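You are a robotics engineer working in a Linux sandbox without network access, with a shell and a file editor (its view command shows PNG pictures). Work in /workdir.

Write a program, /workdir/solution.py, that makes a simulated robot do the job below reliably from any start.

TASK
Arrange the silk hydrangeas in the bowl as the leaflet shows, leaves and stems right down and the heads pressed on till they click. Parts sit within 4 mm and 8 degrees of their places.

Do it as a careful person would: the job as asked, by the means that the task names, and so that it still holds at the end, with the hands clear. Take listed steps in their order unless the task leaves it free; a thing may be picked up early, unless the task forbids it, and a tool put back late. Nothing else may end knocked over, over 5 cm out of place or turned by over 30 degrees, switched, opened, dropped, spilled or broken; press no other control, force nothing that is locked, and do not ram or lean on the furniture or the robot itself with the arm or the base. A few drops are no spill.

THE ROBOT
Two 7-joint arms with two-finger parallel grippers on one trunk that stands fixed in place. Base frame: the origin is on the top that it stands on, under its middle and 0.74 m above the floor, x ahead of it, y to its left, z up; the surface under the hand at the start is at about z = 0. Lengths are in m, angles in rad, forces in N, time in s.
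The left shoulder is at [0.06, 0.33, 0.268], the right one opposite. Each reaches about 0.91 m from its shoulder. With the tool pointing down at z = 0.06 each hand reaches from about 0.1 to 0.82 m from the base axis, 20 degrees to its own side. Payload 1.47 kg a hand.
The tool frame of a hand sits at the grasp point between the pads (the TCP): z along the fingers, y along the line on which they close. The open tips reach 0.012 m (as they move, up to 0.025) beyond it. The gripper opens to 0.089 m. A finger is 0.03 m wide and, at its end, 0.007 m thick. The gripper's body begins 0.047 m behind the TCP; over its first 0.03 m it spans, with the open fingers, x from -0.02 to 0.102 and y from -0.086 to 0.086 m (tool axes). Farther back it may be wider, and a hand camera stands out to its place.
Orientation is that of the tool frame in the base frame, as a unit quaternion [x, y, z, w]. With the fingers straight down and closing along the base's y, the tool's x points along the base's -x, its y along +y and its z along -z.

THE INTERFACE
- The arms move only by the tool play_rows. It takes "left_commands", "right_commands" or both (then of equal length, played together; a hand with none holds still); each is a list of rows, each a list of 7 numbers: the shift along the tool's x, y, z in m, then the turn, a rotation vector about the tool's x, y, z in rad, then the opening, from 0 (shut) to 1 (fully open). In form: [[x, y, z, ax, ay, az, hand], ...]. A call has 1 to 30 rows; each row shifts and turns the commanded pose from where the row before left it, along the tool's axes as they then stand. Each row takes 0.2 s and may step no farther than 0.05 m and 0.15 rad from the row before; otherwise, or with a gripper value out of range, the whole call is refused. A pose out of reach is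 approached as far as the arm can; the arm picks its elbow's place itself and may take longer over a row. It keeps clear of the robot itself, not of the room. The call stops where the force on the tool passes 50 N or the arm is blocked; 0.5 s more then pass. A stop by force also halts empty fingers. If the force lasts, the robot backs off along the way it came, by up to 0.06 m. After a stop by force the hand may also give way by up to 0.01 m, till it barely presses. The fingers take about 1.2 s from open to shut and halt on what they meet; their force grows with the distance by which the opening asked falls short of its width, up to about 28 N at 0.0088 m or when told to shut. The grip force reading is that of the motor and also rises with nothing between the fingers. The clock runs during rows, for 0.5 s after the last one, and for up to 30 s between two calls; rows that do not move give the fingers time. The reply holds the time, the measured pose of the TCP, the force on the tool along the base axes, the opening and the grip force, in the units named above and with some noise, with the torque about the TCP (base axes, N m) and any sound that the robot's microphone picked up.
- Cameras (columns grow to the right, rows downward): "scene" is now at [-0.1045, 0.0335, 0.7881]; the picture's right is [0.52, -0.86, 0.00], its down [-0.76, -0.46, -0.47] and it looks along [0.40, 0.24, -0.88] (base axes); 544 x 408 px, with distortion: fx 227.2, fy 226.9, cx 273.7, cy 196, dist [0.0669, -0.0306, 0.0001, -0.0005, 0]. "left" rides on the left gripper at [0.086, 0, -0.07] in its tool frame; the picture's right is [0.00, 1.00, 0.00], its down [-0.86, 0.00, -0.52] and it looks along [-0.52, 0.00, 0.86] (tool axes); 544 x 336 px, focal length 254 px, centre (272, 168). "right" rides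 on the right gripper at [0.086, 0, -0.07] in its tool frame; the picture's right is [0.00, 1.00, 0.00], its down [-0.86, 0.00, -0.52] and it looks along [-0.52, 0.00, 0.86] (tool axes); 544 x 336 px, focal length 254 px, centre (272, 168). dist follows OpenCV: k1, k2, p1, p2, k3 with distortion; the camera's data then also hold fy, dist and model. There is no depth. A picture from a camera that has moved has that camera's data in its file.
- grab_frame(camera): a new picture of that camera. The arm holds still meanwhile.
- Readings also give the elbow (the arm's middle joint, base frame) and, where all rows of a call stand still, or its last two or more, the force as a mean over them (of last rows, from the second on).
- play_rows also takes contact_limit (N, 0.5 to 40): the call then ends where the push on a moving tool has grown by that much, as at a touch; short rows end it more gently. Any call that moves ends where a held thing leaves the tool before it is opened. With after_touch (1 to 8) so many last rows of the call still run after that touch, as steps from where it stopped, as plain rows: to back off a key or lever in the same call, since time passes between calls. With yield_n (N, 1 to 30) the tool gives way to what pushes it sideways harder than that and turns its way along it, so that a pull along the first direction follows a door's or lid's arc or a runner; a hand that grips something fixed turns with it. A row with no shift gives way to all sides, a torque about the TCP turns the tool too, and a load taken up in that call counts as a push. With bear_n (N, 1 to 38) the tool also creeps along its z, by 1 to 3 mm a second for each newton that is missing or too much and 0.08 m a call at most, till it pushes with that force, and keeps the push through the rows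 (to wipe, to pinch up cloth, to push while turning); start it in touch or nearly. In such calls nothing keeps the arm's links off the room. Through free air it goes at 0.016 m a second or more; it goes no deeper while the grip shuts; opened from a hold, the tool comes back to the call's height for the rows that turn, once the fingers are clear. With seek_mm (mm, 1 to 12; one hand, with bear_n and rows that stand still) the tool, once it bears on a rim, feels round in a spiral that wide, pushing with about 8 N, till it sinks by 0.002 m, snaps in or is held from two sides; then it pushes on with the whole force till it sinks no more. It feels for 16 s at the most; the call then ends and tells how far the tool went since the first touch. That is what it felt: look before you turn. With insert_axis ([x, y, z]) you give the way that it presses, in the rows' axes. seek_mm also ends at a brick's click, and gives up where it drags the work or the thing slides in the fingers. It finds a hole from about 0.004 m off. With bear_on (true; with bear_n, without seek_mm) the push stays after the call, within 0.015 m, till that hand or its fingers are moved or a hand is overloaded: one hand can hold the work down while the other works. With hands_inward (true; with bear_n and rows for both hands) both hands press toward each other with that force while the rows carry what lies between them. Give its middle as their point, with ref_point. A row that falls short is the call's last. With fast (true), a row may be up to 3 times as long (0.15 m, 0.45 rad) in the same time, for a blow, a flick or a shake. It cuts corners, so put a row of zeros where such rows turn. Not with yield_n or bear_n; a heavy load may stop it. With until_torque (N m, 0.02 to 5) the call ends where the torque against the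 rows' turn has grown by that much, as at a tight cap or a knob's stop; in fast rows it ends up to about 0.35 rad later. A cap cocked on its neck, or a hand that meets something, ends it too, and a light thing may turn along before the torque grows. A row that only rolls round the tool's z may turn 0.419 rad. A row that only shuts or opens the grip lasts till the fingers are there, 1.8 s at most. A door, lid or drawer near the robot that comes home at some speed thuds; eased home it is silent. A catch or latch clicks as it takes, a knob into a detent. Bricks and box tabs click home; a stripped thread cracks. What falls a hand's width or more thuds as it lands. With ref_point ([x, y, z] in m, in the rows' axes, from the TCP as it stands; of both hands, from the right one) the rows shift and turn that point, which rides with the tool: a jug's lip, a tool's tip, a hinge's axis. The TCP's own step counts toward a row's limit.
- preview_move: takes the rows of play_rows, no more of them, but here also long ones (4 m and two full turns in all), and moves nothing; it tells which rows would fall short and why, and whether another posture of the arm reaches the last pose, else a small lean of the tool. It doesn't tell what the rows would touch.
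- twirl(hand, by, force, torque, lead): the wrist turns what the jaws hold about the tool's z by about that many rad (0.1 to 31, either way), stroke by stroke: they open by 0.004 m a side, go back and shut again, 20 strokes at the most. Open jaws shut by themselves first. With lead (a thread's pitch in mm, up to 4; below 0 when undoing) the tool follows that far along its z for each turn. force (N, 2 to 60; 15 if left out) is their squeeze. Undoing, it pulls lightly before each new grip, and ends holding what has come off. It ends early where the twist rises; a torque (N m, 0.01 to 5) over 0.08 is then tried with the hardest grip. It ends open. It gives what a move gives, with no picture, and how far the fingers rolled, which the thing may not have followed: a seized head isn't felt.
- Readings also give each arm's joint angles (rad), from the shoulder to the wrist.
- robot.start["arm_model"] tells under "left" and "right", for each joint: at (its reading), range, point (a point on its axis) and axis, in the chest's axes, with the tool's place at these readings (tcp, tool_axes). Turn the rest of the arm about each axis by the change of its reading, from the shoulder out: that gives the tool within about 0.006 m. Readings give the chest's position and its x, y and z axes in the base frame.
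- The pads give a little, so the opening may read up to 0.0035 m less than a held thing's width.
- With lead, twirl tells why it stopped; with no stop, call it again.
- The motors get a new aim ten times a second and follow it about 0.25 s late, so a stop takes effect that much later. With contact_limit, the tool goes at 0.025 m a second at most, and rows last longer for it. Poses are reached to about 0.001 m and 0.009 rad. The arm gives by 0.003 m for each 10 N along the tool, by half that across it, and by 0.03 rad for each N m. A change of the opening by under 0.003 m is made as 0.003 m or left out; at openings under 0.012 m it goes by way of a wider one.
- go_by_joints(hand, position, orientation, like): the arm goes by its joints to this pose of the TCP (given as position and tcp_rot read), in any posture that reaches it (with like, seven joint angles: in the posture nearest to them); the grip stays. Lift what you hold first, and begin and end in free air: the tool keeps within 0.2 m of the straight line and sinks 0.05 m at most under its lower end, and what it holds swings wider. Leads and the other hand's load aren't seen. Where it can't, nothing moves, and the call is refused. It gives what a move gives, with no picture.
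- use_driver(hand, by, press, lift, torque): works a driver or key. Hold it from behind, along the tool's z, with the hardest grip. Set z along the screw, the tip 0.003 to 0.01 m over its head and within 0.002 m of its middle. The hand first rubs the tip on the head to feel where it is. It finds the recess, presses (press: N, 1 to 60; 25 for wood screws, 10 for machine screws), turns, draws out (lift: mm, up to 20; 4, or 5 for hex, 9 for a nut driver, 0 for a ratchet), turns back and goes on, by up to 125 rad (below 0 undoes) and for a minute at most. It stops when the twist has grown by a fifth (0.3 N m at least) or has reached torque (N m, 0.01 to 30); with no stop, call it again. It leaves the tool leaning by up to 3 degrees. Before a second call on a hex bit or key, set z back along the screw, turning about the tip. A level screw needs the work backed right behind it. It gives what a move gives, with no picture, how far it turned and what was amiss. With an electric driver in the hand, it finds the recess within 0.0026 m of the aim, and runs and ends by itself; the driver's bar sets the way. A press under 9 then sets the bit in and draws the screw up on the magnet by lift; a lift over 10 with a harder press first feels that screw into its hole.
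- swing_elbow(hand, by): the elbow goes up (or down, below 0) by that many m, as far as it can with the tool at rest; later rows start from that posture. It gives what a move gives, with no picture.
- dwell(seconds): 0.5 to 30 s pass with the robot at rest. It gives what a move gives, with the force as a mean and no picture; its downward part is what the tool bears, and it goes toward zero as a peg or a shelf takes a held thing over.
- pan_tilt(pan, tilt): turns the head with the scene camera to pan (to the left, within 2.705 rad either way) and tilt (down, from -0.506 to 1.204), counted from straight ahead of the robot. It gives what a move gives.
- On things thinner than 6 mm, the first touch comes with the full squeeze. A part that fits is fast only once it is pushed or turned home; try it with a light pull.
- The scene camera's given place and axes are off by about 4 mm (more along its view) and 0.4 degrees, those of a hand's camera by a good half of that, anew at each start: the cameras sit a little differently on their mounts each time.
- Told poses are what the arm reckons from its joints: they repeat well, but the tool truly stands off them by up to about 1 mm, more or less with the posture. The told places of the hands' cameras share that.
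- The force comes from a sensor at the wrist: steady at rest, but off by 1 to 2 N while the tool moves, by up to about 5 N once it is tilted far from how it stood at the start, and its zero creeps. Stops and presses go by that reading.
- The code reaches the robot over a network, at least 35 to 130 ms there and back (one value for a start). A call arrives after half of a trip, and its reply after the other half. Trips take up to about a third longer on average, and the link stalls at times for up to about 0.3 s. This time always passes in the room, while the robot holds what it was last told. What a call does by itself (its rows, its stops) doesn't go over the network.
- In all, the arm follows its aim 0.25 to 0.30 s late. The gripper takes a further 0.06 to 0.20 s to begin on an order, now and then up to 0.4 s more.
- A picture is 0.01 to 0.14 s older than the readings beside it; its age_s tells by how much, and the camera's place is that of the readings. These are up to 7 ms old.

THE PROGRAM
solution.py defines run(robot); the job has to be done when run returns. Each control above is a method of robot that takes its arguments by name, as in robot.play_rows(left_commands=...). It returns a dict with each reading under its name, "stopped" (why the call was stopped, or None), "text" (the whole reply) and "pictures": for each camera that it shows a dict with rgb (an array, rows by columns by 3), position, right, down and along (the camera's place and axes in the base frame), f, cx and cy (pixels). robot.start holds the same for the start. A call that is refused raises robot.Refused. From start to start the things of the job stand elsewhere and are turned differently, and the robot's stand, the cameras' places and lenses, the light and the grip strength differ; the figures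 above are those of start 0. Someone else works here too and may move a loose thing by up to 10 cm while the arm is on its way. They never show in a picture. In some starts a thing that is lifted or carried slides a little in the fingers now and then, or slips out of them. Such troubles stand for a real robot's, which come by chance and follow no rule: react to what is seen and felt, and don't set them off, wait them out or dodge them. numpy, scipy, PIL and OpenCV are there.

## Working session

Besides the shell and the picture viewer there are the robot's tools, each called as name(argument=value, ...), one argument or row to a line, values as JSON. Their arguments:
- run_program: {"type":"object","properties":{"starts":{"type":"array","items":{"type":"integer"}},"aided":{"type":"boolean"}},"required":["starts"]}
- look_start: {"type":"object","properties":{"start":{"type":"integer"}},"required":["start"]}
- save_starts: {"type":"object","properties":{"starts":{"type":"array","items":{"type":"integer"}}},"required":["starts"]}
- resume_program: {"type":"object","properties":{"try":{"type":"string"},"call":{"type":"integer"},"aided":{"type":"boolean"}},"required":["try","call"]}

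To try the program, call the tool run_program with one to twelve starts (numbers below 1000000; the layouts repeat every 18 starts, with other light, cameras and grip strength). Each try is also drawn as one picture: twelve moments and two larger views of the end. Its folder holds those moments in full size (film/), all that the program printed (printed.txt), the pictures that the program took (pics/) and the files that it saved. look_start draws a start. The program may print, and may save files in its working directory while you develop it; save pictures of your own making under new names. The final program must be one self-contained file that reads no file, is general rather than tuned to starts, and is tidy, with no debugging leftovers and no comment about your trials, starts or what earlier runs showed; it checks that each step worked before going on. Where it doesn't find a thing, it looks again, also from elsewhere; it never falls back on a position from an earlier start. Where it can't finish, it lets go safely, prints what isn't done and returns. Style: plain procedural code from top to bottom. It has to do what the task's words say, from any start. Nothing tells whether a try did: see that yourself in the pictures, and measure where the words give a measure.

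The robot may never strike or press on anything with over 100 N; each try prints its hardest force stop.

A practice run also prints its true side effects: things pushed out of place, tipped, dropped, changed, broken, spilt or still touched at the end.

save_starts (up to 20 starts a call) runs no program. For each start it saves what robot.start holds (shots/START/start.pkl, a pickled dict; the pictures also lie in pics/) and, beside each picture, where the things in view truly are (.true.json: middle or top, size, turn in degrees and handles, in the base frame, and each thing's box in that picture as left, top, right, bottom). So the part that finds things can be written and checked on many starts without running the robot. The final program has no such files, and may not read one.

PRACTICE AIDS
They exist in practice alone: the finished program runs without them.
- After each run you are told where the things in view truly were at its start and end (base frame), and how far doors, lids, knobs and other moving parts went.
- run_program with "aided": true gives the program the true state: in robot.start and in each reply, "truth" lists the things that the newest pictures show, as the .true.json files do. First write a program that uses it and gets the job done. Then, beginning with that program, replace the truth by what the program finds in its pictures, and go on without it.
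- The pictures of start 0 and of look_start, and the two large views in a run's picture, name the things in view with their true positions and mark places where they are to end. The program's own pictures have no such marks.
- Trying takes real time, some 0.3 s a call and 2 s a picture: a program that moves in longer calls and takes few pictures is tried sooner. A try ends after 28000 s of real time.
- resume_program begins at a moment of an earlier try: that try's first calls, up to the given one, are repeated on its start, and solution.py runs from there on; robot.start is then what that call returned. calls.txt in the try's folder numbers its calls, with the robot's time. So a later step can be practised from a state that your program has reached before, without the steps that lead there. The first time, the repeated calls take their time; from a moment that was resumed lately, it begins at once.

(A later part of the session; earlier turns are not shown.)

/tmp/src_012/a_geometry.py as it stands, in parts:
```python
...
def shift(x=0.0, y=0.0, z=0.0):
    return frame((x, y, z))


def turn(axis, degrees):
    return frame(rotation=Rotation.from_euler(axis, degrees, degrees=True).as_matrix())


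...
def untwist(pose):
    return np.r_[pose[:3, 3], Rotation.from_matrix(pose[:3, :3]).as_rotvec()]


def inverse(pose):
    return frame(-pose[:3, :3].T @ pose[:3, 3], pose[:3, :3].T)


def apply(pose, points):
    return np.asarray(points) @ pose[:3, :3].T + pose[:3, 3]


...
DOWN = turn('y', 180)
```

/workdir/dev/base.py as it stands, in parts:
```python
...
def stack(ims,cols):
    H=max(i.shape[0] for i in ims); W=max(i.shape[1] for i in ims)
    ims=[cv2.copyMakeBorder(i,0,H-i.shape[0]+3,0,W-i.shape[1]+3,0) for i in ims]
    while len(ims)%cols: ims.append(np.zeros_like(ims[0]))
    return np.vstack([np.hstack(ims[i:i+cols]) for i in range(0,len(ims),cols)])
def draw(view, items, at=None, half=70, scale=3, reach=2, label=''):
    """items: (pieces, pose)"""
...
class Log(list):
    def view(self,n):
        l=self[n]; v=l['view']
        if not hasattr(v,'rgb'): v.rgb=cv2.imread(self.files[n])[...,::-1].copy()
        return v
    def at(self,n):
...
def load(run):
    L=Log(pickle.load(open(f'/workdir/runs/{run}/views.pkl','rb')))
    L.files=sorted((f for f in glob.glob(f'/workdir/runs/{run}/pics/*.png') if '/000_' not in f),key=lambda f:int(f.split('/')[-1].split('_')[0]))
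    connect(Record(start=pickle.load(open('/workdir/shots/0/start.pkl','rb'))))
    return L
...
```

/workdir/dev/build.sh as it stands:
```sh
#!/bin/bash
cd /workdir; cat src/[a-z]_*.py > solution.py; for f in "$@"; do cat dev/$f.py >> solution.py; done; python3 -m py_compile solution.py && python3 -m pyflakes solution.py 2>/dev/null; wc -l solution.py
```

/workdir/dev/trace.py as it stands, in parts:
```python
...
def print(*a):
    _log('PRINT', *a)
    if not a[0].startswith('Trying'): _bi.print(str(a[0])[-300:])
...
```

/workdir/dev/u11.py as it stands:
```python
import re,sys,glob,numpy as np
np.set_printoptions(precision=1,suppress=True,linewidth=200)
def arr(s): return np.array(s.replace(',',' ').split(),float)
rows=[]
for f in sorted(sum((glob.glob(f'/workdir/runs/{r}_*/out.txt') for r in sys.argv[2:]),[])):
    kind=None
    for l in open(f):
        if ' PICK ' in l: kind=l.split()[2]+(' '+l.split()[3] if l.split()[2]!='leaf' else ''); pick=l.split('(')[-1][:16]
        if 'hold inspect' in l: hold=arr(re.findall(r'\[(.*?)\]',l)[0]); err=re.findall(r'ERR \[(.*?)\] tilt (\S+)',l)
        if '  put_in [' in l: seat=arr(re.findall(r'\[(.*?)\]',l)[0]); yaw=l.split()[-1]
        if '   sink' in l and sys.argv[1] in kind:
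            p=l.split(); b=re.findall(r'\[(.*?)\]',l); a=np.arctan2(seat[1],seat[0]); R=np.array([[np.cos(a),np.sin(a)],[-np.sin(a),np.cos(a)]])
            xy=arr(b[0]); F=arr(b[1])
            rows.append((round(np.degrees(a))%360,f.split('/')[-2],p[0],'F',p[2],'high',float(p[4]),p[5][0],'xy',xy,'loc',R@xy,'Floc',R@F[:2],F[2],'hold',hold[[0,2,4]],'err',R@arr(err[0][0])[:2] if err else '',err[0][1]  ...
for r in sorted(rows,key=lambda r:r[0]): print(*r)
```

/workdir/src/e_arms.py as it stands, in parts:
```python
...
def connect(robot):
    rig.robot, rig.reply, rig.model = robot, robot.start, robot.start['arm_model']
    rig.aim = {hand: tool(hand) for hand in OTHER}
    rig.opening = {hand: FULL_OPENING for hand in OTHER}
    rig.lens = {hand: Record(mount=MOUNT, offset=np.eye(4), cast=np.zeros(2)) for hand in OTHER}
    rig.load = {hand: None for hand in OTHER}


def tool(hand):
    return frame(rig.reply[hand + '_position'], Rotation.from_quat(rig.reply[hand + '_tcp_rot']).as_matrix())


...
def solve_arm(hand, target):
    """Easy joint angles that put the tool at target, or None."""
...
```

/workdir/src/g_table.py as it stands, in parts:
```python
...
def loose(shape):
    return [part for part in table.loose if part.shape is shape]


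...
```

```bash
cd /workdir; python3 dev/u11.py head 013 | awk '{print $1,$2,$3,$5,$7,$8,$9,$10,$11,$12,$13}' | sed 's/013_start//; s/loc.*//' | sort -k1,1n -k2,2n -k3,3n | awk '{printf "%s |", $0; if (NR%3==0) print ""}' | cut -c1-200 | head -70
```

```text
0 4 580.0 7 0.7 F xy [ 1. -0.4]  |0 4 581.8 22 -0.7 T xy [1.3 0.6]  |0 4 655.0 7 1.7 F xy [0.2 0.1]  |
0 4 656.8 22 0.2 T xy [ 3.6 -0.3]  |0 6 606.0 7 2.4 F xy [ 0.8 -0. ] |0 6 607.7 22 1.5 T xy [1. 0.1]  |
0 6 674.5 7 3.1 F xy [ 0.3 -0.3]  |0 6 676.0 22 1.6 T xy [ 3.2 -1.1]  |0 9 592.3 7 0.9 F xy [1.2 0.1]  |
0 9 594.0 22 -0.3 T xy [ 1.2 -0.1]  |0 9 666.0 7 1.7 F xy [ 1.4 -0.8]  |0 9 667.8 22 0.3 T xy [1.5 0.9]  |
0 11 652.9 7 2.4 F xy [ 1.3 -0.4]  |0 11 654.5 22 1.1 T xy [ 1.1 -0.8]  |0 11 731.1 7 1.6 F xy [-0.1 -0.4]  |
0 11 732.9 22 0.1 T xy [ 3.8 -0.8]  |0 12 611.0 7 1.6 F xy [ 0.7 -0. ] |0 12 612.6 22 0.3 T xy [ 0.6 -0.4]  |
0 12 690.0 7 3.4 F xy [0.3 0.1]  |0 12 692.0 22 1.4 T xy [ 3.7 -0.8]  |0 15 794.2 7 0.9 F xy [ 0.7 -0.1]  |
0 15 795.9 22 -0.6 T xy [ 0.3 -0.2]  |0 15 870.6 7 1.0 F xy [ 0.4 -0.2]  |0 15 872.4 22 -0.4 T xy [ 3.1 -0.2]  |
0 17 562.8 7 1.8 F xy [ 1.3 -0.2]  |0 17 564.3 22 0.7 T xy [ 0.6 -0.4]  |0 17 633.9 7 2.0 F xy [0.9 0.2]  |
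0 17 635.6 22 0.5 T xy [ 3.4 -1.4]  |0 36 664.4 7 2.4 F xy [ 0.9 -0.2]  |0 36 666.0 22 1.1 T xy [1.2 0.1]  |
0 36 731.4 7 2.9 F xy [0.7 0.3]  |0 36 733.0 22 1.2 T xy [ 3.2 -0.8]  |0 39 527.7 7 2.0 F xy [0.7 0.3]  |
0 39 529.3 22 0.8 T xy [1.2 0.1]  |0 39 602.1 7 2.4 F xy [ 0.9 -0.6]  |0 39 603.8 22 0.9 T xy [ 3.4 -1.2]  |
60 4 523.2 7 1.9 F xy [0.8 0. ]  |60 4 524.9 22 0.7 T xy [ 3.4 -0.5]  |60 6 558.9 7 2.4 F xy [0.3 0.4]  |
60 6 560.5 22 0.7 T xy [3.8 0.3]  |60 9 542.2 7 2.0 F xy [1.1 0.5]  |60 9 544.0 22 0.4 T xy [ 4.3 -0.2]  |
60 10 741.2 7 3.3 F xy [1.4 0. ]  |60 10 742.9 22 2.0 T xy [ 2.1 -0.3]  |60 11 597.4 7 2.5 F xy [1. 0.6]  |
60 11 599.0 22 1.0 T xy [3.4 0.3]  |60 12 555.3 7 2.1 F xy [ 0.8 -0.1]  |60 12 557.1 22 0.5 T xy [3.9 0.7]  |
60 15 738.0 7 1.4 F xy [ 1.1 -0.6]  |60 15 739.7 22 -0.0 T xy [ 3.3 -0.1]  |60 17 512.6 7 2.8 F xy [ 0.6 -0.4]  |
60 17 514.1 22 0.9 T xy [ 3.8 -0.1]  |60 36 615.7 7 2.7 F xy [ 0.7 -0.6]  |60 36 617.3 22 0.9 T xy [2.2 0.6]  |
60 39 479.0 7 2.2 F xy [0.5 0.1]  |60 39 480.6 22 1.0 T xy [2.7 0. ]  |120 4 606.5 7 1.4 F xy [ 0.5 -0.4]  |
120 4 608.2 22 0.2 T xy [2.3 0. ]  |120 6 629.9 7 2.9 F xy [ 0.6 -0.3]  |120 6 631.4 22 1.5 T xy [1.1 0.2]  |
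120 9 618.0 7 1.6 F xy [ 0.6 -0.2]  |120 9 619.6 22 0.2 T xy [0.3 0.6]  |120 11 678.9 7 1.9 F xy [1.4 0.4]  |
120 11 680.5 22 0.8 T xy [1.6 0. ]  |120 12 638.2 7 2.7 F xy [ 1.3 -0.5]  |120 12 639.9 22 0.9 T xy [1.3 0.3]  |
120 15 821.9 7 1.1 F xy [ 0.1 -0. ] |120 15 823.6 22 -0.3 T xy [ 2.9 -0. ] |120 17 587.5 7 2.0 F xy [0.9 0.1]  |
120 17 589.1 22 0.8 T xy [ 1.4 -0.1]  |120 36 687.6 7 1.4 T xy [ 0.5 -0.1]  |120 39 553.6 7 2.0 F xy [ 0.4 -0.3]  |
120 39 555.2 22 0.7 T xy [1.4 0.3]  |180 4 500.9 7 1.2 T xy [0.6 0.6]  |180 6 534.5 7 3.4 F xy [1.8 0.2]  |
180 6 536.3 22 1.5 T xy [2.1 0.2]  |180 9 516.8 7 1.7 F xy [ 0.7 -0.9]  |180 9 518.4 22 0.1 T xy [ 2.1 -0.5]  |
180 10 458.4 7 1.0 F xy [ 0.9 -0.4]  |180 10 459.8 22 0.7 F xy [ 1.5 -0.7]  |180 10 461.6 32 -1.2 F xy [ 2.7 -1.2]  |
180 10 467.7 32 0.8 F xy [ 3.8 -1.3]  |180 10 537.7 7 4.3 F xy [ 0.4 -0. ] |180 10 539.3 22 1.2 F xy [ 1.7 -1.1]  |
180 10 541.1 32 0.3 F xy [ 4.1 -2.5]  |180 10 596.5 7 3.0 F xy [ 1.1 -0.7]  |180 10 598.1 22 1.5 T xy [ 1.1 -1. ] |
180 11 570.2 7 2.0 F xy [0.5 0.1]  |180 11 571.9 22 0.8 T xy [ 1.7 -0.6]  |180 12 530.8 7 3.1 F xy [1.2 0.2]  |
180 12 532.5 22 0.7 T xy [1.5 1.2]  |180 15 713.2 7 1.2 F xy [ 1.2 -0.4]  |180 15 714.9 22 -0.2 T xy [ 2. -0.8]  |
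180 17 489.2 7 2.5 F xy [ 0.9 -0.1]  |180 17 490.7 22 0.8 T xy [ 1.8 -0.7]  |180 36 591.7 7 2.0 F xy [ 1. -0.1]  |
180 36 593.2 22 0.5 T xy [ 1.5 -0.8]  |180 39 456.0 7 1.4 T xy [0.6 0.5]  |240 4 630.8 7 2.1 F xy [1.3 0.3]  |
240 4 632.5 22 0.4 T xy [ 1.9 -0.2]  |240 6 652.7 7 2.8 F xy [ 0.1 -0.4]  |240 6 654.2 22 1.3 T xy [ 2.7 -1.6]  |
240 9 642.3 7 1.9 F xy [ 0.3 -0.2]  |240 9 644.0 22 0.2 T xy [ 3.1 -2.2]  |240 11 704.7 7 2.1 F xy [ 0.7 -0.5]  |
240 11 706.4 22 0.7 T xy [ 2.6 -1.8]  |240 12 664.2 7 2.3 F xy [ 0.4 -0. ] |240 12 665.8 22 0.5 T xy [ 2.7 -1. ] |
240 15 847.0 7 1.2 F xy [-0.4 -0.1]  |240 15 848.6 22 -0.5 T xy [ 3.4 -1.7]  |240 17 611.1 7 2.2 F xy [-0. 0.1]  |
240 17 612.7 22 0.6 T xy [ 3. -1.8]  |240 36 708.8 7 2.3 F xy [ 0.5 -0.4]  |240 36 710.4 22 0.4 T xy [ 2.7 -1.3]  |
240 39 577.7 7 2.3 F xy [ 0.4 -0.4]  |240 39 579.3 22 0.9 T xy [ 2.7 -2. ] |300 4 550.1 7 2.0 F xy [0.6 0.4]  |
300 4 551.8 22 0.7 T xy [1.8 0. ]  |300 6 581.9 7 2.4 F xy [ 1.6 -0.1]  |300 6 583.5 22 0.8 T xy [ 3.4 -0.6]  |
300 9 566.8 7 2.1 F xy [1. 0.1]  |300 9 568.4 22 0.6 T xy [ 2.2 -0.5]  |300 10 890.6 7 1.4 F xy [ 0.3 -0.3]  |
300 10 892.8 22 -0.8 F xy [ 6.7 -1.6]  |300 10 895.1 32 -6.1 F xy [ 7.4 -1.6]  |300 11 623.5 7 2.1 F xy [1.2 0. ]  |
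300 11 625.2 22 0.2 T xy [ 3.9 -0.6]  |300 12 579.2 7 3.1 F xy [0.8 0.5]  |300 12 580.9 22 1.3 T xy [ 3.7 -0.2]  |
300 15 764.2 7 0.2 F xy [1. 0.1]  |300 15 766.5 22 -1.7 T xy [ 1.6 -1.1]  |300 17 534.8 7 2.5 F xy [1.1 0.2]  |
300 17 536.4 22 1.0 T xy [2.3 0.1]  |300 36 640.2 7 1.9 F xy [0.7 0.1]  |300 36 641.8 22 0.3 T xy [ 1.9 -0.6]  |
300 39 502.5 7 2.2 F xy [ 0.5 -0.4]  |300 39 504.1 22 0.5 T xy [ 3.4 -0.2]  |
```

```bash
cd /workdir; python3 dev/u11.py stem 013 | awk '{print $1,$2,$7,$10,$11,$12}' | sed 's/013_start//; s/loc.*//' | awk '{printf "%s |", $0; if (NR%6==0) print ""}' | cut -c1-220 | head -40
```

```text
0 10 0.9 [ 0.7 -0.3] |0 10 -0.5 [ 0.8 -0.2] |0 11 -0.3 [ 0.3 -0.5] |0 11 -0.7 [0.6 0.1]  |0 12 -1.6 [1. 0.1]  |0 12 -0.4 [ 0.4 -0.3] |
0 15 -1.0 [1.4 0.4]  |0 15 -0.7 [ 0.6 -0. |0 17 0.1 [ 0.6 -0.5] |0 17 -0.4 [ 0.8 -0.4] |0 36 0.1 [0.8 0.1]  |0 36 -0.4 [ 0.8 -0.7] |
0 39 0.2 [ 0.7 -0. |0 39 -0.3 [ 1.2 -0.2] |0 4 -0.1 [0.8 0.2]  |0 4 -0.4 [ 0.6 -0.1] |0 6 0.6 [0.5 0.4]  |0 6 0.2 [ 0.5 -0.4] |
0 9 -0.4 [ 0.7 -0.2] |0 9 -0.8 [ 1.1 -0.4] |60 10 1.3 [0.1 0. ] |60 11 -0.6 [1.7 0.3]  |60 12 -0.1 [1. 0.2]  |60 15 -1.5 [ 1. -0.4] |
60 17 0.3 [0.1 0. ] |60 36 0.2 [ 0.7 -0.7] |60 39 0.2 [0.9 0.5]  |60 4 -0.3 [ 0.5 -0.1] |60 6 1.5 [ 0.6 -0.3] |60 9 0.0 [0.7 0.5]  |
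120 10 1.0 [0.6 0.1]  |120 11 0.1 [ 1.1 -0.3] |120 12 -0.5 [ 1.5 -0.3] |120 15 -1.4 [ 1. -0.3] |120 17 0.2 [0.9 0.2]  |120 36 0.2 [0.8 0.8]  |
120 39 0.9 [1.1 0.1]  |120 4 -0.6 [ 0.8 -0.4] |120 6 0.8 [1. 0.5]  |120 9 0.1 [ 0.6 -0.1] |180 10 0.5 [ 1. -0.3] |180 11 -0.5 [0.8 0.4]  |
180 12 -0.1 [ 1.1 -0.4] |180 15 -0.6 [ 0. -0.1] |180 17 -0.2 [ 0.8 -0. |180 36 -0.4 [ 0.5 -0.4] |180 39 0.3 [0.8 0.1]  |180 4 -1.2 [ 0.9 -0.3] |
180 6 0.2 [0.9 0.2]  |180 9 -0.9 [ 1.2 -0. |240 10 0.9 [ 0.9 -0.3] |240 11 -0.4 [ 1.4 -0.2] |240 12 -0.2 [ 0.8 -0.8] |240 15 -0.4 [ 1.1 -0.2] |
240 17 0.9 [1.3 0. ] |240 36 0.2 [ 1. -0.5] |240 39 1.1 [-0.1 -0.5]  |240 4 -0.5 [ 0.4 -0.5] |240 6 0.6 [1.3 0. ] |240 9 -0.5 [ 1.1 -0.4] |
300 10 1.0 [ 1. -1.] |300 11 -0.5 [ 0.8 -0.2] |300 12 -0.5 [ 0.9 -0.4] |300 15 -0.8 [ 0.2 -0.5] |300 17 0.3 [ 0.4 -0.2] |300 36 -0.5 [0.8 0.1]  |
300 39 0.9 [ 0.8 -0.2] |300 4 -0.3 [0.8 0.3]  |300 6 0.3 [ 0.8 -0.3] |300 9 0.1 [ 0.8 -0.3] |
```

```bash
cd /workdir; grep -v "stops so far" runs/013_start8/out.txt | awk '$1>346' | cut -c1-175 | head -120
```

```text
 346.2    sink 7 high 1.1 False [-0.  -0.7] [-0.5  0.   1.2] True
 348.9    seat leaf True v71 0.84 [-0.  -0.4  1.1 -0.5  2.3  0. ] ERR [-1.1 -0.1  0.9] tilt 0.0/3
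 348.9 PICK leaf ('right', 6, 0, [214.0, -132.0, 17.0], 'tilt 45')
 355.4    refit pick_up v72 1 0.60 [-0.5 -0.4  0.4 -1.5  0.3  1.3] ERR [ 0.5  0.3 -1.3] tilt 49.3/48
 355.4    refit pick_up v72 5 0.66 [-0.1 -0.2  0.2 -0.1 -0.   0. ] ERR [ 0.2  0.4 -1.9] tilt 47.8/48
 362.4 PRINT Trying again: the leaf was not gripped.
 362.4 survey [ 213.6 -132.2   17.3] view 73 cpu 17
 374.7    found leaf 0.86 [ 213.6 -131.6   17.1] 48 ERR [ 0.   0.9 -2.4] tilt 47.8/48
 374.7 PICK leaf ('left', 1, -20, [214.0, -132.0, 17.0], 'tilt 26')
 380.5   REFUSED go_by_joints it found no way there; nothing moved
 381.6   REFUSED go_by_joints it found no way there; nothing moved
 382.8   REFUSED go_by_joints it found no way there; nothing moved
 385.2   REFUSED go_by_joints it found no way there; nothing moved
 385.2 PRINT Trying again: the left hand cannot get there.
 385.2 PICK leaf ('right', 7, 0, [214.0, -132.0, 17.0], 'tilt 45')
 389.6    refit pick_up v77 1 0.34 [ 0.  -0.   1.7 -1.5  0.1  0.8] ERR [-0.9  0.3 -1. ] tilt 49.3/48
 389.6 PRINT Trying again: the leaf is no longer where it was.
 389.6 survey [ 213.6 -131.6   17.1] view 78 cpu 20
 402.4    found leaf 0.85 [ 213.6 -131.6   16.8] 48 ERR [-0.   1.  -2.6] tilt 47.8/48
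 402.4 PICK leaf ('right', 7, 0, [214.0, -132.0, 17.0], 'tilt 45')
 411.3    refit pick_up v82 1 0.30 [-0.2 -0.2  1.6 -1.9 -0.2  0.7] ERR [-0.7  0.6 -1. ] tilt 49.5/48
 411.3 PRINT Trying again: the leaf is no longer where it was.
 413.3   REFUSED go_by_joints it found no way there; nothing moved
 422.4 foam 0.6128044724464417 [296. 288.  68.]
 422.4 CHECK_BOWL v86 [296.5 289.   73. ] 0.50 []
 422.4 survey [ 213.6 -131.6   16.8] view 86 cpu 24
 435.1    found leaf 0.85 [ 213.6 -131.9   17. ] 48 ERR [-0.   0.8 -2.4] tilt 47.7/48
 435.1 PICK leaf ('right', 7, 0, [214.0, -132.0, 17.0], 'tilt 45')
 444.2    refit pick_up v90 1 0.34 [-0.  -0.1  1.5 -1.8  0.1  1.2] ERR [-0.6  0.3 -1. ] tilt 49.5/48
 444.2 PRINT Trying again: the leaf is no longer where it was.
 444.2 survey [ 213.6 -131.9   17. ] view 91 cpu 27
 457.4    found leaf 0.85 [ 213.6 -131.7   17. ] 48 ERR [ 0.   0.9 -2.5] tilt 47.7/48
 457.4 PICK leaf ('right', 7, 0, [214.0, -132.0, 17.0], 'tilt 45')
 466.2    refit pick_up v95 1 0.38 [-0.  -0.   1.9 -1.8  0.2  1.1] ERR [-0.9  0.2 -0.9] tilt 49.5/48
 466.2    refit pick_up v95 5 0.68 [-0.2 -0.2  0.2  0.1 -0.2  0.2] ERR [ 0.1  0.8 -2.1] tilt 47.6/48
 473.2 PRINT Trying again: the leaf was not gripped.
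 473.2 survey [ 213.6 -131.7   17. ] view 96 cpu 30
 485.5    found leaf 0.87 [ 213.5 -131.8   16.9] 48 ERR [-0.1  0.8 -2.5] tilt 47.8/48
 485.5 PICK leaf ('right', 10, 20, [214.0, -132.0, 17.0], 'tilt 45')
 485.5   REFUSED go_by_joints it found no way there; nothing moved
 485.5   REFUSED go_by_joints it found no way there; nothing moved
 485.5   REFUSED go_by_joints it found no way there; nothing moved
 491.5   REFUSED go_by_joints it found no way there; nothing moved
 491.5 PRINT Trying again: the right hand cannot get there.
 491.5 PICK leaf ('right', 11, -20, [214.0, -132.0, 17.0], 'tilt 45')
 496.6    refit pick_up v100 1 0.59 [-0.5 -0.4  0.7  0.2  0.7  0.3] ERR [ 0.2  0.2 -1.7] tilt 47.8/48
 496.6    refit pick_up v100 5 0.82 [-0.  -0.1  0.1  0.1  0.2  0.1] ERR [-0.1  0.7 -2.4] tilt 47.7/48
 503.3 PRINT Trying again: the leaf was not gripped.
 503.3 survey [ 213.5 -131.8   16.9] view 101 cpu 33
 514.8    found leaf 0.85 [ 213.8 -131.7   17.1] 48 ERR [ 0.2  0.9 -2.4] tilt 47.8/48
 514.8 PICK leaf ('right', 6, 0, [214.0, -132.0, 17.0], 'tilt 45')
 521.6    refit pick_up v105 1 0.62 [-0.7 -0.2  1.1 -0.9  0.2  0.8] ERR [ 0.3  0.2 -1.3] tilt 48.8/48
 521.6    refit pick_up v105 5 0.78 [-0.1 -0.3  0.5 -0.   0.2  0. ] ERR [ 0.1  0.8 -1.8] tilt 47.9/48
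 528.6 PRINT Trying again: the leaf was not gripped.
 534.6 foam 0.6111639738082886 [296. 288.  68.]
 534.6 CHECK_BOWL v109 [296.5 288.9  73. ] 0.54 []
 534.6 survey [ 213.8 -131.7   17.1] view 109 cpu 37
 548.5    found leaf 0.85 [ 213.5 -131.6   17.2] 48 ERR [-0.1  1.  -2.2] tilt 47.8/48
 548.5 PICK leaf ('left', 1, -20, [213.0, -132.0, 17.0], 'tilt 26')
 554.0   REFUSED go_by_joints it found no way there; nothing moved
 555.3   REFUSED go_by_joints it found no way there; nothing moved
 556.5   REFUSED go_by_joints it found no way there; nothing moved
 559.9   REFUSED go_by_joints it found no way there; nothing moved
 559.9 PRINT Trying again: the left hand cannot get there.
 559.9 PICK leaf ('right', 7, 0, [213.0, -132.0, 17.0], 'tilt 44')
 564.0    refit pick_up v113 1 0.37 [-0.1 -0.1  1.7 -1.6  0.2  1. ] ERR [-0.9  0.4 -0.7] tilt 49.4/48
 564.0    refit pick_up v113 5 0.70 [-0.2 -0.1  0.2  0.1 -0.3  0. ] ERR [-0.1  1.  -2. ] tilt 47.7/48
 571.0 PRINT Trying again: the leaf was not gripped.
 571.0 survey [ 213.5 -131.6   17.2] view 114 cpu 40
 583.5    found leaf 0.83 [ 213.8 -131.7   16.9] 48 ERR [ 0.2  0.9 -2.5] tilt 47.8/48
 583.5 PICK leaf ('right', 10, 20, [214.0, -132.0, 17.0], 'tilt 45')
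 583.5   REFUSED go_by_joints it found no way there; nothing moved
 583.5   REFUSED go_by_joints it found no way there; nothing moved
 583.5   REFUSED go_by_joints it found no way there; nothing moved
 590.4   REFUSED go_by_joints it found no way there; nothing moved
 590.4 PRINT Trying again: the right hand cannot get there.
 590.4 PICK leaf ('left', 6, 20, [214.0, -132.0, 17.0], 'tilt 28')
 594.3    refit pick_up v118 1 0.86 [-0.3 -0.1  0.6 -0.1  0.3  0.7] ERR [ 0.2  0.4 -1.9] tilt 47.9/48
 594.3    refit pick_up v118 5 0.85 [-0.1 -0.1  0.3  0.   0.1  0.1] ERR [ 0.2  0.7 -2.2] tilt 47.8/48
 601.3 PRINT Trying again: the leaf was not gripped.
 601.3 survey [ 213.8 -131.7   16.9] view 119 cpu 43
 618.1    found leaf 0.86 [ 213.4 -131.7   16.9] 48 ERR [-0.1  0.9 -2.6] tilt 47.8/48
 618.1 PICK leaf ('right', 11, -20, [213.0, -132.0, 17.0], 'tilt 45')
 624.6    refit pick_up v123 1 0.59 [-0.6 -0.4  0.9  0.1  0.5  0.2] ERR [ 0.1  0.2 -1.7] tilt 47.9/48
 624.6    refit pick_up v123 5 0.82 [-0.1 -0.1  0.2  0.1  0.1  0.1] ERR [-0.1  0.8 -2.4] tilt 47.8/48
 631.4 PRINT Trying again: the leaf was not gripped.
 641.6 foam 0.6101474165916443 [296. 288.  68.]
 641.6 CHECK_BOWL v127 [296.5 288.9  73. ] 0.51 []
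 641.6 survey [ 213.4 -131.7   16.9] view 127 cpu 46
 654.5    found leaf 0.85 [ 213.6 -131.6   17.1] 48 ERR [ 0.1  1.  -2.4] tilt 47.8/48
 654.5 PICK leaf ('right', 6, 0, [214.0, -132.0, 17.0], 'tilt 45')
 661.3    refit pick_up v131 1 0.60 [-1.3 -0.2  1.  -1.6  0.4  0.4] ERR [ 0.7  0.  -1.1] tilt 49.4/48
 661.3    refit pick_up v131 5 0.74 [-0.3 -0.2  0.3 -0.2 -0.1 -0.1] ERR [ 0.1  0.8 -1.9] tilt 47.9/48
 668.3 PRINT Trying again: the leaf was not gripped.
 668.3 survey [ 213.6 -131.6   17.1] view 132 cpu 49
 680.7    found leaf 0.87 [ 213.7 -131.7   16.8] 48 ERR [ 0.1  0.9 -2.6] tilt 47.8/48
 680.7 PICK leaf ('left', 7, -10, [214.0, -132.0, 17.0], 'tilt 36')
 690.9    refit pick_up v136 1 0.67 [ 0.2  0.2  1.5 -0.3  0.6  0.4] ERR [-0.8  0.2 -1.8] tilt 48.3/48
 690.9    refit pick_up v136 5 0.80 [-0.  -0.2  0.3  0.2 -0.1 -0.1] ERR [-0.1  0.9 -2.3] tilt 47.6/48
 698.1 PRINT Trying again: the leaf was not gripped.
 698.1 PRINT Giving up: there were too many failed attempts.
 701.7 PRINT Not in place: leaf, long stem, short stem, short stem, short stem, short stem, short stem, short stem, white head, white head, white head, blue head, blue head, b
 701.7 END cpu 52
```

View /workdir/runs/013_start8/film.png

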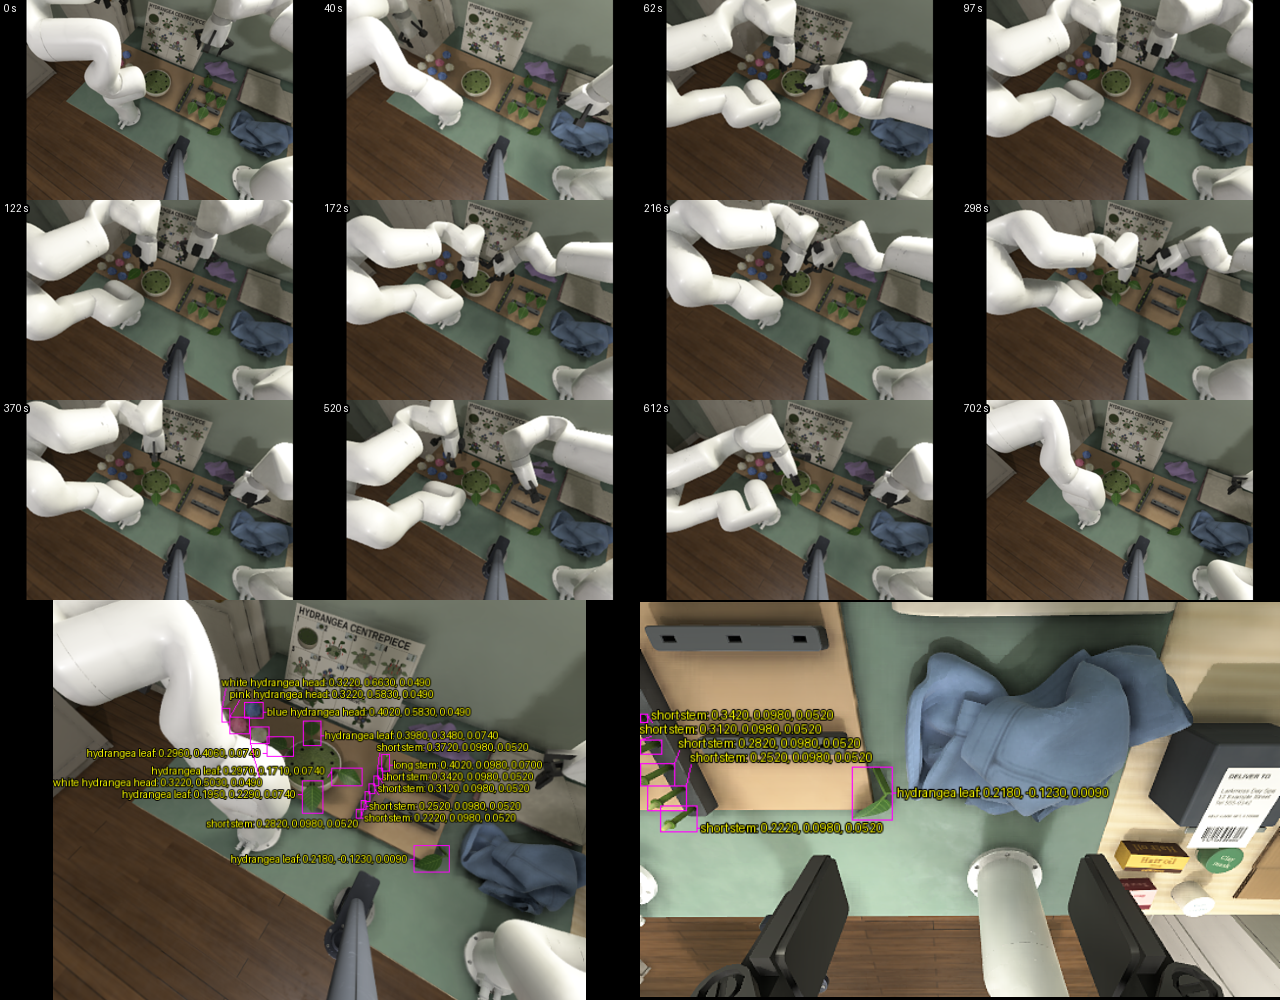

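```bash
cd /workdir; cat > dev/u12.py <<'EOF'
exec(open('/workdir/dev/base.py').read())
L=load(sys.argv[1]); ims=[]
v=L.at(int(sys.argv[2])); p=table.loose[int(sys.argv[3])] if len(table.loose) else None
print([(q.shape.name,(apply(q.pose,q.shape.middle)*1000).round()) for q in table.loose]); print(p.pose)
for n in map(int,sys.argv[4].split(',')):
    ims.append(draw(L.view(n),[(p.shape.pieces,p.pose)],apply(p.pose,p.shape.middle),half=65,scale=3,label=str(n)))
cv2.imwrite('/workdir/dev/v.png',stack(ims,4))
EOF
python3 dev/u12.py 013_start8 72 -1 72 | head -3;  python3 dev/u12.py 013_start8 77 -1 72,73,74,75,76,77,100,118; grep -n "play pick_up" runs/013_start8/out.txt | cut -c1-150 | head -12
```

```text
[('leaf', array([ 214., -132.,   17.])), ('long stem', array([402.,  99.,  96.])), ('short stem', array([282.,  98.,  60.])), ('short stem', array([372.,  99.,  59.])), ('short stem', array([312.,  99.,  61.])), ('short stem', array([342.,  99.,  60.])), ('short stem', array([252.,  98.,  61.])), ('short stem', array([222.,  98.,  61.]))]
[[-0.8 -0.6 -0.   0.2]
 [ 0.6 -0.8 -0.   0.1]
[('long stem', array([402.,  99.,  96.])), ('short stem', array([282.,  98.,  60.])), ('short stem', array([372.,  99.,  59.])), ('short stem', array([312.,  99.,  61.])), ('short stem', array([342.,  99.,  60.])), ('short stem', array([252.,  98.,  61.])), ('short stem', array([222.,  98.,  61.])), ('leaf', array([ 214., -132.,   17.]))]
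[[-0.8 -0.3 -0.6  0.3]
 [ 0.6 -0.6 -0.5 -0.1]
 [-0.2 -0.7  0.7  0. ]
 [ 0.   0.   0.   1. ]]
139: 227.1   play pick_up left True {} [ 0.1  0.5  0.4  0.3 -0.1  0.2] [-0.8  0.2  0.1] ['stops so far: 6, the hardest at 50 N']
140: 229.1   play pick_up left True {'contact_limit': 5} [ 0.4 -0.1 -0.2 -0.2  0.2 -0.2] [-0.7  0.4  0.7] ['stops so far: 6, the hardest at 50 N']
160: 253.1   play pick_up left True {} [ 0.1 -0.5 -0.2 -0.1  0.   0.1] [-0.3  0.1  0.6] ['stops so far: 6, the hardest at 50 N']
161: 255.2   play pick_up left True {'contact_limit': 5} [ 0.2 -0.2  0.2 -0.1  0.   0.1] [-0.6  0.3  0.6] ['stops so far: 6, the hardest at 50 N']
182: 284.6   play pick_up left True {} [ 0.1  0.4 -0.3  0.  -0.1  0. ] [-0.7  0.4  0.3] ['stops so far: 6, the hardest at 50 N']
183: 286.7   play pick_up left True {'contact_limit': 5} [ 0.2 -0.5  0.1  0.  -0.1  0. ] [-0.7  0.3  0.5] ['stops so far: 6, the hardest at 50 N']
205: 314.6   play pick_up left True {} [ 0.6  1.1  0.  -0.   0.1  0. ] [-0.5  0.5  0.3] ['stops so far: 6, the hardest at 50 N']
206: 316.6   play pick_up left True {'contact_limit': 5} [ 0.   0.8 -0.5 -0.   0.1  0. ] [-0.3 -0.2  0.2] ['stops so far: 6, the hardest at 50 N']
241: 356.9   play pick_up right True {} [ 0.3  0.2 -0.  -0.1  0.1  0.1] [-0.1 -0.1 -0.2] ['stops so far: 6, the hardest at 50 N']
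242: 358.8   play pick_up right False {'contact_limit': 5} [ -0.1   0.1 -10.9  -0.1   0.1   0.1] [-0.7 -0.8  1.1] ['stops so far: 6, the hardest at 50
243: 359.7   play pick_up right True {} [ 0.3 -0.6 -0.4  0.1 -0.  -0. ] [-0.2  0.2 -0.6] ['stops so far: 6, the hardest at 50 N']
337: 467.6   play pick_up right True {} [ 0.6  0.3  0.6 -0.   0.2  0.2] [-0.2  0.1 -0.7] ['stops so far: 6, the hardest at 50 N']
```

View /workdir/dev/v.png

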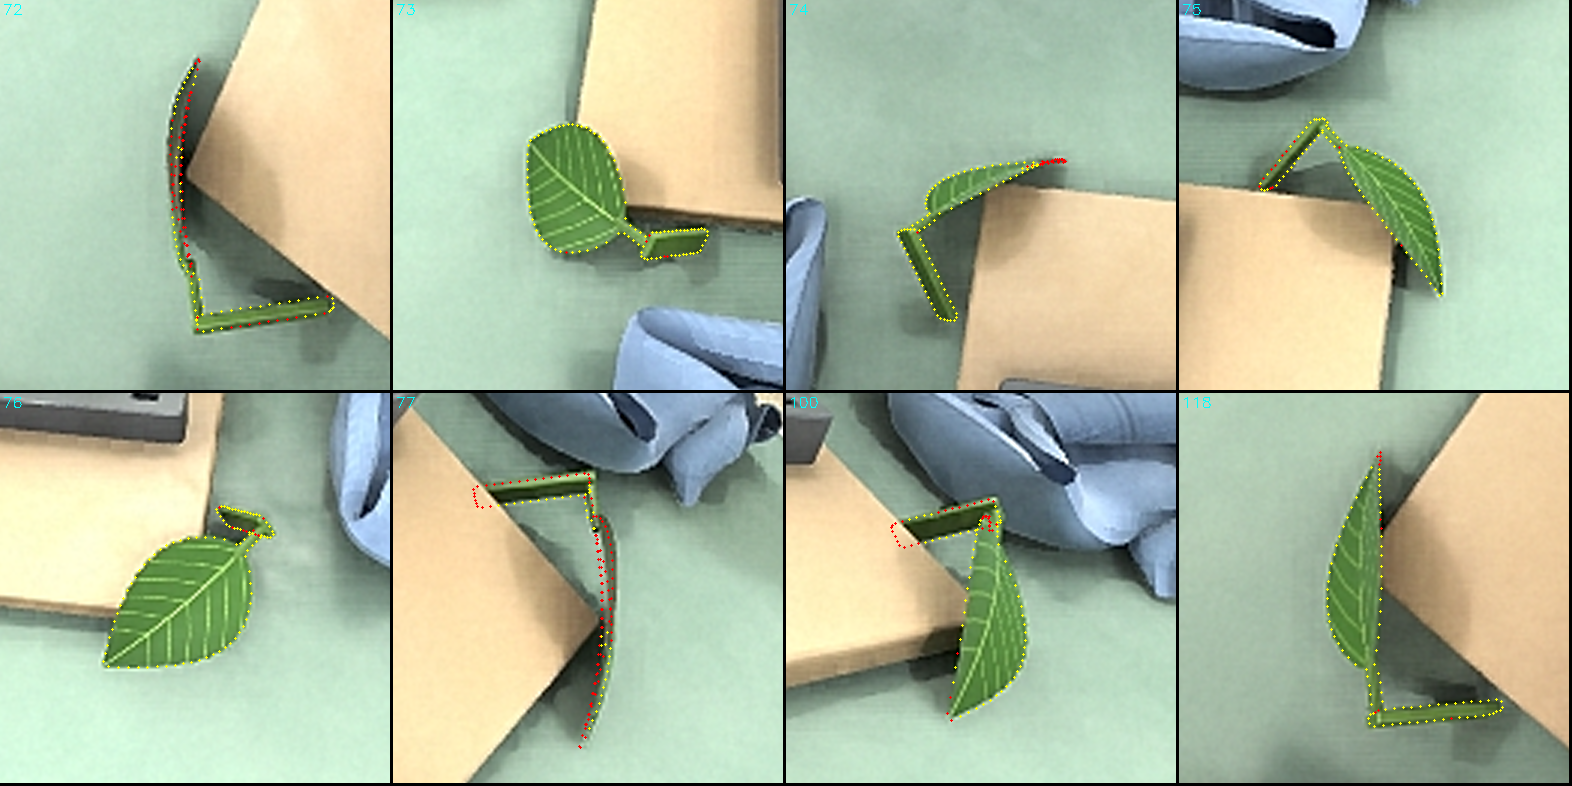

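```bash
cd /workdir; grep -v "stops so far" runs/013_start13/out.txt | awk '$1>140' | cut -c1-165 | head -75; python3 - <<'EOF'
import pickle
L=pickle.load(open('/workdir/runs/013_start8/views.pkl','rb'))
for n in (6,7,8,9,10):
    print(n,[(t['centre'],t['tilt']) for t in L[n]['truth'] if 'leaf' in t['name'] and t['name']!='leaflet' and t['centre'][0]<0.28])
EOF
```

```text
 143.8    refit pick_up v36 1 0.75 [ 0.3  0.3  0.5  0.3 -0.1 -0.3] ERR [ 0.2 -0.2 -1.7] tilt 3.8/4
 143.8    refit pick_up v36 5 0.79 [ 0.1  0.1  0.2  0.   0.1 -0.2] ERR [ 0.4  0.  -2. ] tilt 3.9/4
 148.6    close left True 11.2 23.4 [0.  0.5 0. ]
 152.1 PRINT Trying again: the leaf slipped out of the left hand.
 152.1 survey [324.3 139.5 264.5] view 37 cpu 12
 153.9   play make_way left False {} [ 1.   2.9 -0.  -0.2 -0.2  0.5] [-0.2  0.7 -0.2] []
 170.4    found leaf 0.76 [295.8  83.9  54.6] 42 ERR [-0.   0.9 -2. ] tilt 41.9/42
 170.4    found long stem 0.69 [402.   98.6  95. ] 0 ERR [ 0.   0.5 -2.5] tilt 0.2/0
 170.4    found short stem 0.59 [371.9  98.3  59.3] 0 ERR [-0.1  0.3 -2.2] tilt 0.2/0
 170.4    found short stem 0.54 [341.8  98.4  60.5] 1 ERR [-0.3  0.4 -1. ] tilt 0.6/0
 170.4    found short stem 0.51 [252.   98.4  60.4] 1 ERR [-0.1  0.6 -1.1] tilt 1.4/0
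 170.4    found short stem 0.48 [221.7  98.5  60.2] 1 ERR [-0.3  0.6 -1.3] tilt 0.7/0
 170.4 PICK leaf ('left', 0, 0, [377.0, -96.0, 50.0], 'tilt 3')
 182.9    refit pick_up v41 1 0.68 [ 1.   0.3  0.1 -1.9 -0.9  0.5] ERR [-0.7  0.7 -2.3] tilt 3.4/4
 182.9    refit pick_up v41 5 0.71 [ 0.2  0.   0.1 -0.1 -0.  -0.1] ERR [ 0.3  0.6 -2.4] tilt 3.5/4
 188.0    close left True 11.2 24.2 [ 0.1 -1.5  0.3]
 197.9    hold inspect v44 3 0.63 [-1.2  0.2  1.9  0.4  0.2 -0.6] ERR [-0.4  0.7 -0.8] tilt 0.6/1
 197.9   put_in [-0.0, -72.0, -20.0] yaw -89
 200.7    hold put_in v46 2 0.69 [0.  0.  0.6 0.  0.  0.6] ERR [ 0.1  0.4 -0.6] tilt 0.2/0
 204.1    sink 7 high 0.1 False [ 0.3 -0.4] [0.2 0.1 0.7] True
 206.7    seat leaf True v48 0.81 [ 0.3 -0.1  0.8 -0.2  2.1  0.2] ERR [0.4 1.8 1.3] tilt 0.0/3
 206.7 PICK leaf ('left', 1, 0, [251.0, -114.0, 36.0], 'tilt 6')
 209.7   REFUSED go_by_joints it found no way there; nothing moved
 209.7   swing left False [-28.3 339.    0.6  -3.8  -5.3  82. ] []
 210.8   REFUSED go_by_joints it found no way there; nothing moved
 210.8   swing left False [-28.3 339.    0.5  -3.8  -5.3  82. ] []
 211.9   REFUSED go_by_joints it found no way there; nothing moved
 211.9   swing left False [-28.2 338.9   0.6  -3.8  -5.3  82. ] []
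 214.5   REFUSED go_by_joints it found no way there; nothing moved
 214.5   swing left False [ -82.6  460.2 -130.5   -3.7   -5.3   82. ] []
 214.5 PRINT Trying again: the left hand cannot get there.
 214.5 PICK leaf ('left', 0, -10, [296.0, 84.0, 55.0], 'tilt 44')
 217.7    refit pick_up v49 1 0.88 [-0.9 -0.6  0.2  0.6  0.1 -0.1] ERR [-0.6  0.4 -0.3] tilt 42.1/42
 217.7    refit pick_up v49 5 0.79 [-0.1 -0.1 -0.1  0.2 -0.  -0.1] ERR [-0.2 -0.  -1.1] tilt 41.9/42
 220.9   play pick_up left False {'contact_limit': 5} [ -0.    0.7 -13.3   0.1  -0.2   0.1] [-0.1  0.6  0.6] []
 224.0 PRINT Trying again: the leaf was not gripped.
 224.0 survey [295.8  83.9  54.6] view 50 cpu 18
 239.4    found leaf 0.76 [297.4  84.9  53.9] 42 ERR [-0.2  0.7 -1.8] tilt 41.5/41
 239.4    found long stem 0.61 [401.8  98.6  95.6] 0 ERR [-0.2  0.7 -1.9] tilt 0.1/0
 239.4    found short stem 0.51 [341.6  98.6  60.1] 2 ERR [-0.5  0.8 -1.4] tilt 1.5/0
 239.4    found short stem 0.51 [371.7  98.4  59.4] 0 ERR [-0.3  0.4 -2.1] tilt 0.3/0
 239.4    found short stem 0.48 [251.8  97.9  61.4] 2 ERR [-0.4 -0.3 -0. ] tilt 1.7/0
 239.4    found short stem 0.47 [221.9  98.5  60. ] 0 ERR [-0.2  0.5 -1.5] tilt 0.3/0
 239.4 PICK leaf ('left', 1, 0, [251.0, -114.0, 36.0], 'tilt 6')
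 247.9   REFUSED go_by_joints it found no way there; nothing moved
 247.9   swing left False [ 29.8 632.7  -0.7 -42.2  21.2  68.9] []
 249.0   REFUSED go_by_joints it found no way there; nothing moved
 249.0   swing left False [ 29.8 632.7  -0.7 -42.2  21.2  68.9] []
 250.2   REFUSED go_by_joints it found no way there; nothing moved
 250.2   swing left False [ 29.8 632.6  -0.8 -42.2  21.2  68.9] []
 253.9   REFUSED go_by_joints it found no way there; nothing moved
 253.9   swing left False [ -81.2  458.9 -130.2  -42.2   21.2   68.9] []
 253.9 PRINT Trying again: the left hand cannot get there.
 253.9 PICK leaf ('left', 1, 0, [251.0, -114.0, 36.0], 'tilt 6')
 253.9   REFUSED go_by_joints it found no way there; nothing moved
 253.9   swing left False [ -81.2  458.9 -130.2  -42.2   21.2   68.9] []
 253.9   REFUSED go_by_joints it found no way there; nothing moved
 253.9   swing left False [ -81.2  458.9 -130.2  -42.2   21.2   68.9] []
 253.9   REFUSED go_by_joints it found no way there; nothing moved
 253.9   swing left False [ -81.2  458.9 -130.2  -42.2   21.2   68.9] []
 253.9   REFUSED go_by_joints it found no way there; nothing moved
 253.9   swing left False [ -81.2  458.9 -130.2  -42.2   21.2   68.9] []
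 253.9 PRINT Trying again: the left hand cannot get there.
 264.6 foam 0.7170116305351257 [300. 288.  68.]
 264.6 CHECK_BOWL v57 [297.1 288.   73.4] 0.14 []
 264.6 PICK leaf ('left', 0, -20, [297.0, 85.0, 54.0], 'tilt 46')
 264.6   REFUSED go_by_joints it found no way there; nothing moved
 264.6   swing left False [ 159.6   34.7  166.9   63.3   25.9 -162.8] []
 264.6   REFUSED go_by_joints it found no way there; nothing moved
 264.6   swing left False [ 159.6   34.7  166.9   63.3   25.9 -162.8] []
 264.6   REFUSED go_by_joints it found no way there; nothing moved
 264.6   swing left False [ 159.6   34.7  166.9   63.3   25.9 -162.8] []
 267.3   REFUSED go_by_joints it found no way there; nothing moved
 267.3   swing left False [ 294.7  143.3  174.3   62.9   26.1 -162.7] []
 267.3 PRINT Trying again: the left hand cannot get there.
6 [([0.261, 0.032, 0.038], 4), ([0.261, -0.032, 0.038], 4), ([0.218, -0.123, 0.009], 48)]
7 [([0.261, 0.032, 0.038], 4), ([0.261, -0.032, 0.038], 4), ([0.218, -0.123, 0.009], 48)]
8 [([0.261, 0.032, 0.038], 4), ([0.261, -0.032, 0.038], 4), ([0.218, -0.123, 0.009], 48)]
9 [([0.261, 0.032, 0.038], 4), ([0.261, -0.032, 0.038], 4), ([0.218, -0.123, 0.009], 48)]
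10 [([0.261, 0.032, 0.038], 4), ([0.261, -0.032, 0.038], 4), ([0.218, -0.123, 0.009], 48)]
```

```bash
cd /workdir; grep -n -i "refus" runs/013_start13/calls.txt | head -3 | cut -c1-400; sed -n 1,6p runs/013_start13/calls.txt | cut -c1-300; awk 'NR>=185 && NR<=200' runs/013_start13/calls.txt | cut -c1-200; for d in runs/013_*; do echo -n "$d $(grep -c REFUSED $d/out.txt) $(grep -c 'cannot get' $d/out.txt); "; done; python3 - <<'EOF'
import pickle,numpy as np
s=pickle.load(open('/workdir/shots/0/start.pkl','rb'))
np.set_printoptions(precision=3,suppress=True)
m=s['arm_model']['left']
for k in m: print(k,np.array(m[k]).round(3).tolist())
EOF
```

```text
1 1.8 s go_by_joints
2 1.8 s grab_frame
3 3.1 s play_rows
4 3.2 s grab_frame
5 5.7 s go_by_joints
6 5.7 s grab_frame
185 278.6 s go_by_joints
186 278.7 s grab_frame
187 281.2 s play_rows
188 285.7 s play_rows
189 287.2 s play_rows
190 287.3 s grab_frame
191 289.8 s go_by_joints
192 289.8 s grab_frame
193 292.3 s go_by_joints
194 292.4 s grab_frame
195 295.5 s play_rows
196 299.0 s play_rows
runs/013_start10 12 0; runs/013_start11 4 1; runs/013_start12 2 0; runs/013_start13 60 15; runs/013_start15 0 0; runs/013_start17 0 0; runs/013_start36 0 0; runs/013_start39 0 0; runs/013_start4 0 0; runs/013_start6 3 0; runs/013_start8 19 5; runs/013_start9 0 0; at [-0.745, -0.307, 0.201, 2.182, 0.063, 1.261, 2.568]
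range [[-3.054, 3.054], [-2.025, 2.059], [-3.054, 3.054], [-0.052, 3.159], [-3.054, 3.054], [-1.658, 3.107], [-3.054, 3.054]]
point [[0.06, 0.33, 0.0], [0.06, 0.33, 0.0], [-0.005, 0.27, 0.279], [0.038, 0.296, 0.295], [0.335, 0.481, 0.264], [0.335, 0.481, 0.264], [0.399, 0.522, 0.167]]
axis [[0.0, 0.0, -1.0], [-0.678, 0.735, 0.0], [0.222, 0.205, -0.953], [-0.525, 0.849, 0.06], [-0.8, -0.516, 0.305], [-0.542, 0.84, 0.0], [0.0, 0.0, 1.0]]Traceback (most recent call last):
  File "<stdin>", line 5, in <module>
numpy._core._exceptions._UFuncOutputCastingError: Cannot cast ufunc 'multiply' output from dtype('float64') to dtype('bool') with casting rule 'same_kind'
```

```bash
cd /workdir; grep -n " 21[0-4]\.[0-9] s\| 209\.[0-9] s" runs/013_start13/calls.txt; cat > dev/x_reach.py <<'EOF'


def run(robot):
    import pickle
    np.set_printoptions(precision=2, suppress=True, linewidth=200)
    connect(robot)
    out = open('out.txt', 'w')
    def prev(hand, target):
        r = robot.preview_move(**{hand + '_commands': [untwist(inverse(tool(hand)) @ target).tolist() + [0.3]]})
        return r['text'].replace('\n', ' | ')
    print(tool('left')[:3, 3], tool('right')[:3, 3], file=out)
    res = []
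    for hand, places in (('left', [(0.25, -0.114), (0.22, -0.13), (0.3, -0.1), (0.24, 0.28), (0.17, 0.2), (0.2, 0.0), (0.17, 0.45)]),):
        for x, y in places:
            for yaw in range(0, 360, 45):
                target = shift(x, y, 0.225) @ turn('z', yaw) @ DOWN
                q = solve_arm(hand, target)
                print(hand, x, y, yaw, q, prev(hand, target)[:400], file=out)
EOF
dev/build.sh x_reach
```

```text
143:143 209.7 s play_rows
144:144 210.8 s play_rows
145:145 211.9 s play_rows
146:146 213.1 s play_rows
147:147 214.5 s play_rows
1333 solution.py
```

resume_program(
  try="013_start13",
  call=147,
)

```text
start 13: the program ran to its end; ended at 219 s after 56 calls; force stops 0; side effects: none; picture: runs/015_start13/film.png
truly, at the start (base frame, m): hydrangea leaf middle [0.373, 0.032, 0.038], turned 180.0 degrees; hydrangea leaf middle [0.373, -0.032, 0.038], turned 180.0 degrees; hydrangea leaf middle [0.373, -0.096, 0.038], turned 180.0 degrees; hydrangea leaf middle [0.261, 0.032, 0.038], turned 180.0 degrees; hydrangea leaf middle [0.261, -0.032, 0.038], turned 180.0 degrees; hydrangea leaf middle [0.251, -0.115, 0.023], turned -7.0 degrees; long stem middle [0.402, 0.098, 0.07], turned -90.0 degrees; short stem middle [0.222, 0.098, 0.052], turned -90.0 degrees; short stem middle [0.252, 0.098, 0.052], turned -90.0 degrees; short stem middle [0.282, 0.098, 0.052], turned -90.0 degrees; short stem middle [0.312, 0.098, 0.052], turned -90.0 degrees; short stem middle [0.342, 0.098, 0.052], turned -90.0 degrees; short stem middle [0.372, 0.098, 0.052], turned -90.0 degrees; pink hydrangea head middle [0.322, 0.583, 0.049], turned -90.0 degrees; white hydrangea head middle [0.242, 0.663, 0.049], turned -90.0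 degrees; blue hydrangea head middle [0.402, 0.583, 0.049], turned -90.0 degrees
truly, at the end (base frame, m): hydrangea leaf middle [0.195, 0.229, 0.074], turned -150.0 degrees; hydrangea leaf middle [0.297, 0.406, 0.074], turned 90.0 degrees; hydrangea leaf middle [0.297, 0.17, 0.074], turned -90.0 degrees; hydrangea leaf middle [0.195, 0.347, 0.074], turned 150.0 degrees; hydrangea leaf middle [0.296, 0.09, 0.042], turned -76.0 degrees; hydrangea leaf middle [0.251, -0.115, 0.023], turned -7.0 degrees; long stem middle [0.402, 0.098, 0.07], turned -90.0 degrees; short stem middle [0.222, 0.098, 0.052], turned -90.0 degrees; short stem middle [0.252, 0.098, 0.052], turned -90.0 degrees; short stem middle [0.282, 0.099, 0.052], turned -90.0 degrees; short stem middle [0.342, 0.098, 0.052], turned -90.0 degrees; short stem middle [0.372, 0.098, 0.052], turned -90.0 degrees; pink hydrangea head middle [0.322, 0.583, 0.049], turned -90.0 degrees; white hydrangea head middle [0.242, 0.663, 0.049], turned -90.0 degrees; blue hydrangea head middle [0.402, 0.583, 0.049], turned -90.0 degrees; white hydrangea head middle [0.322, 0.663, 0.049], turned -90.0 degrees
```

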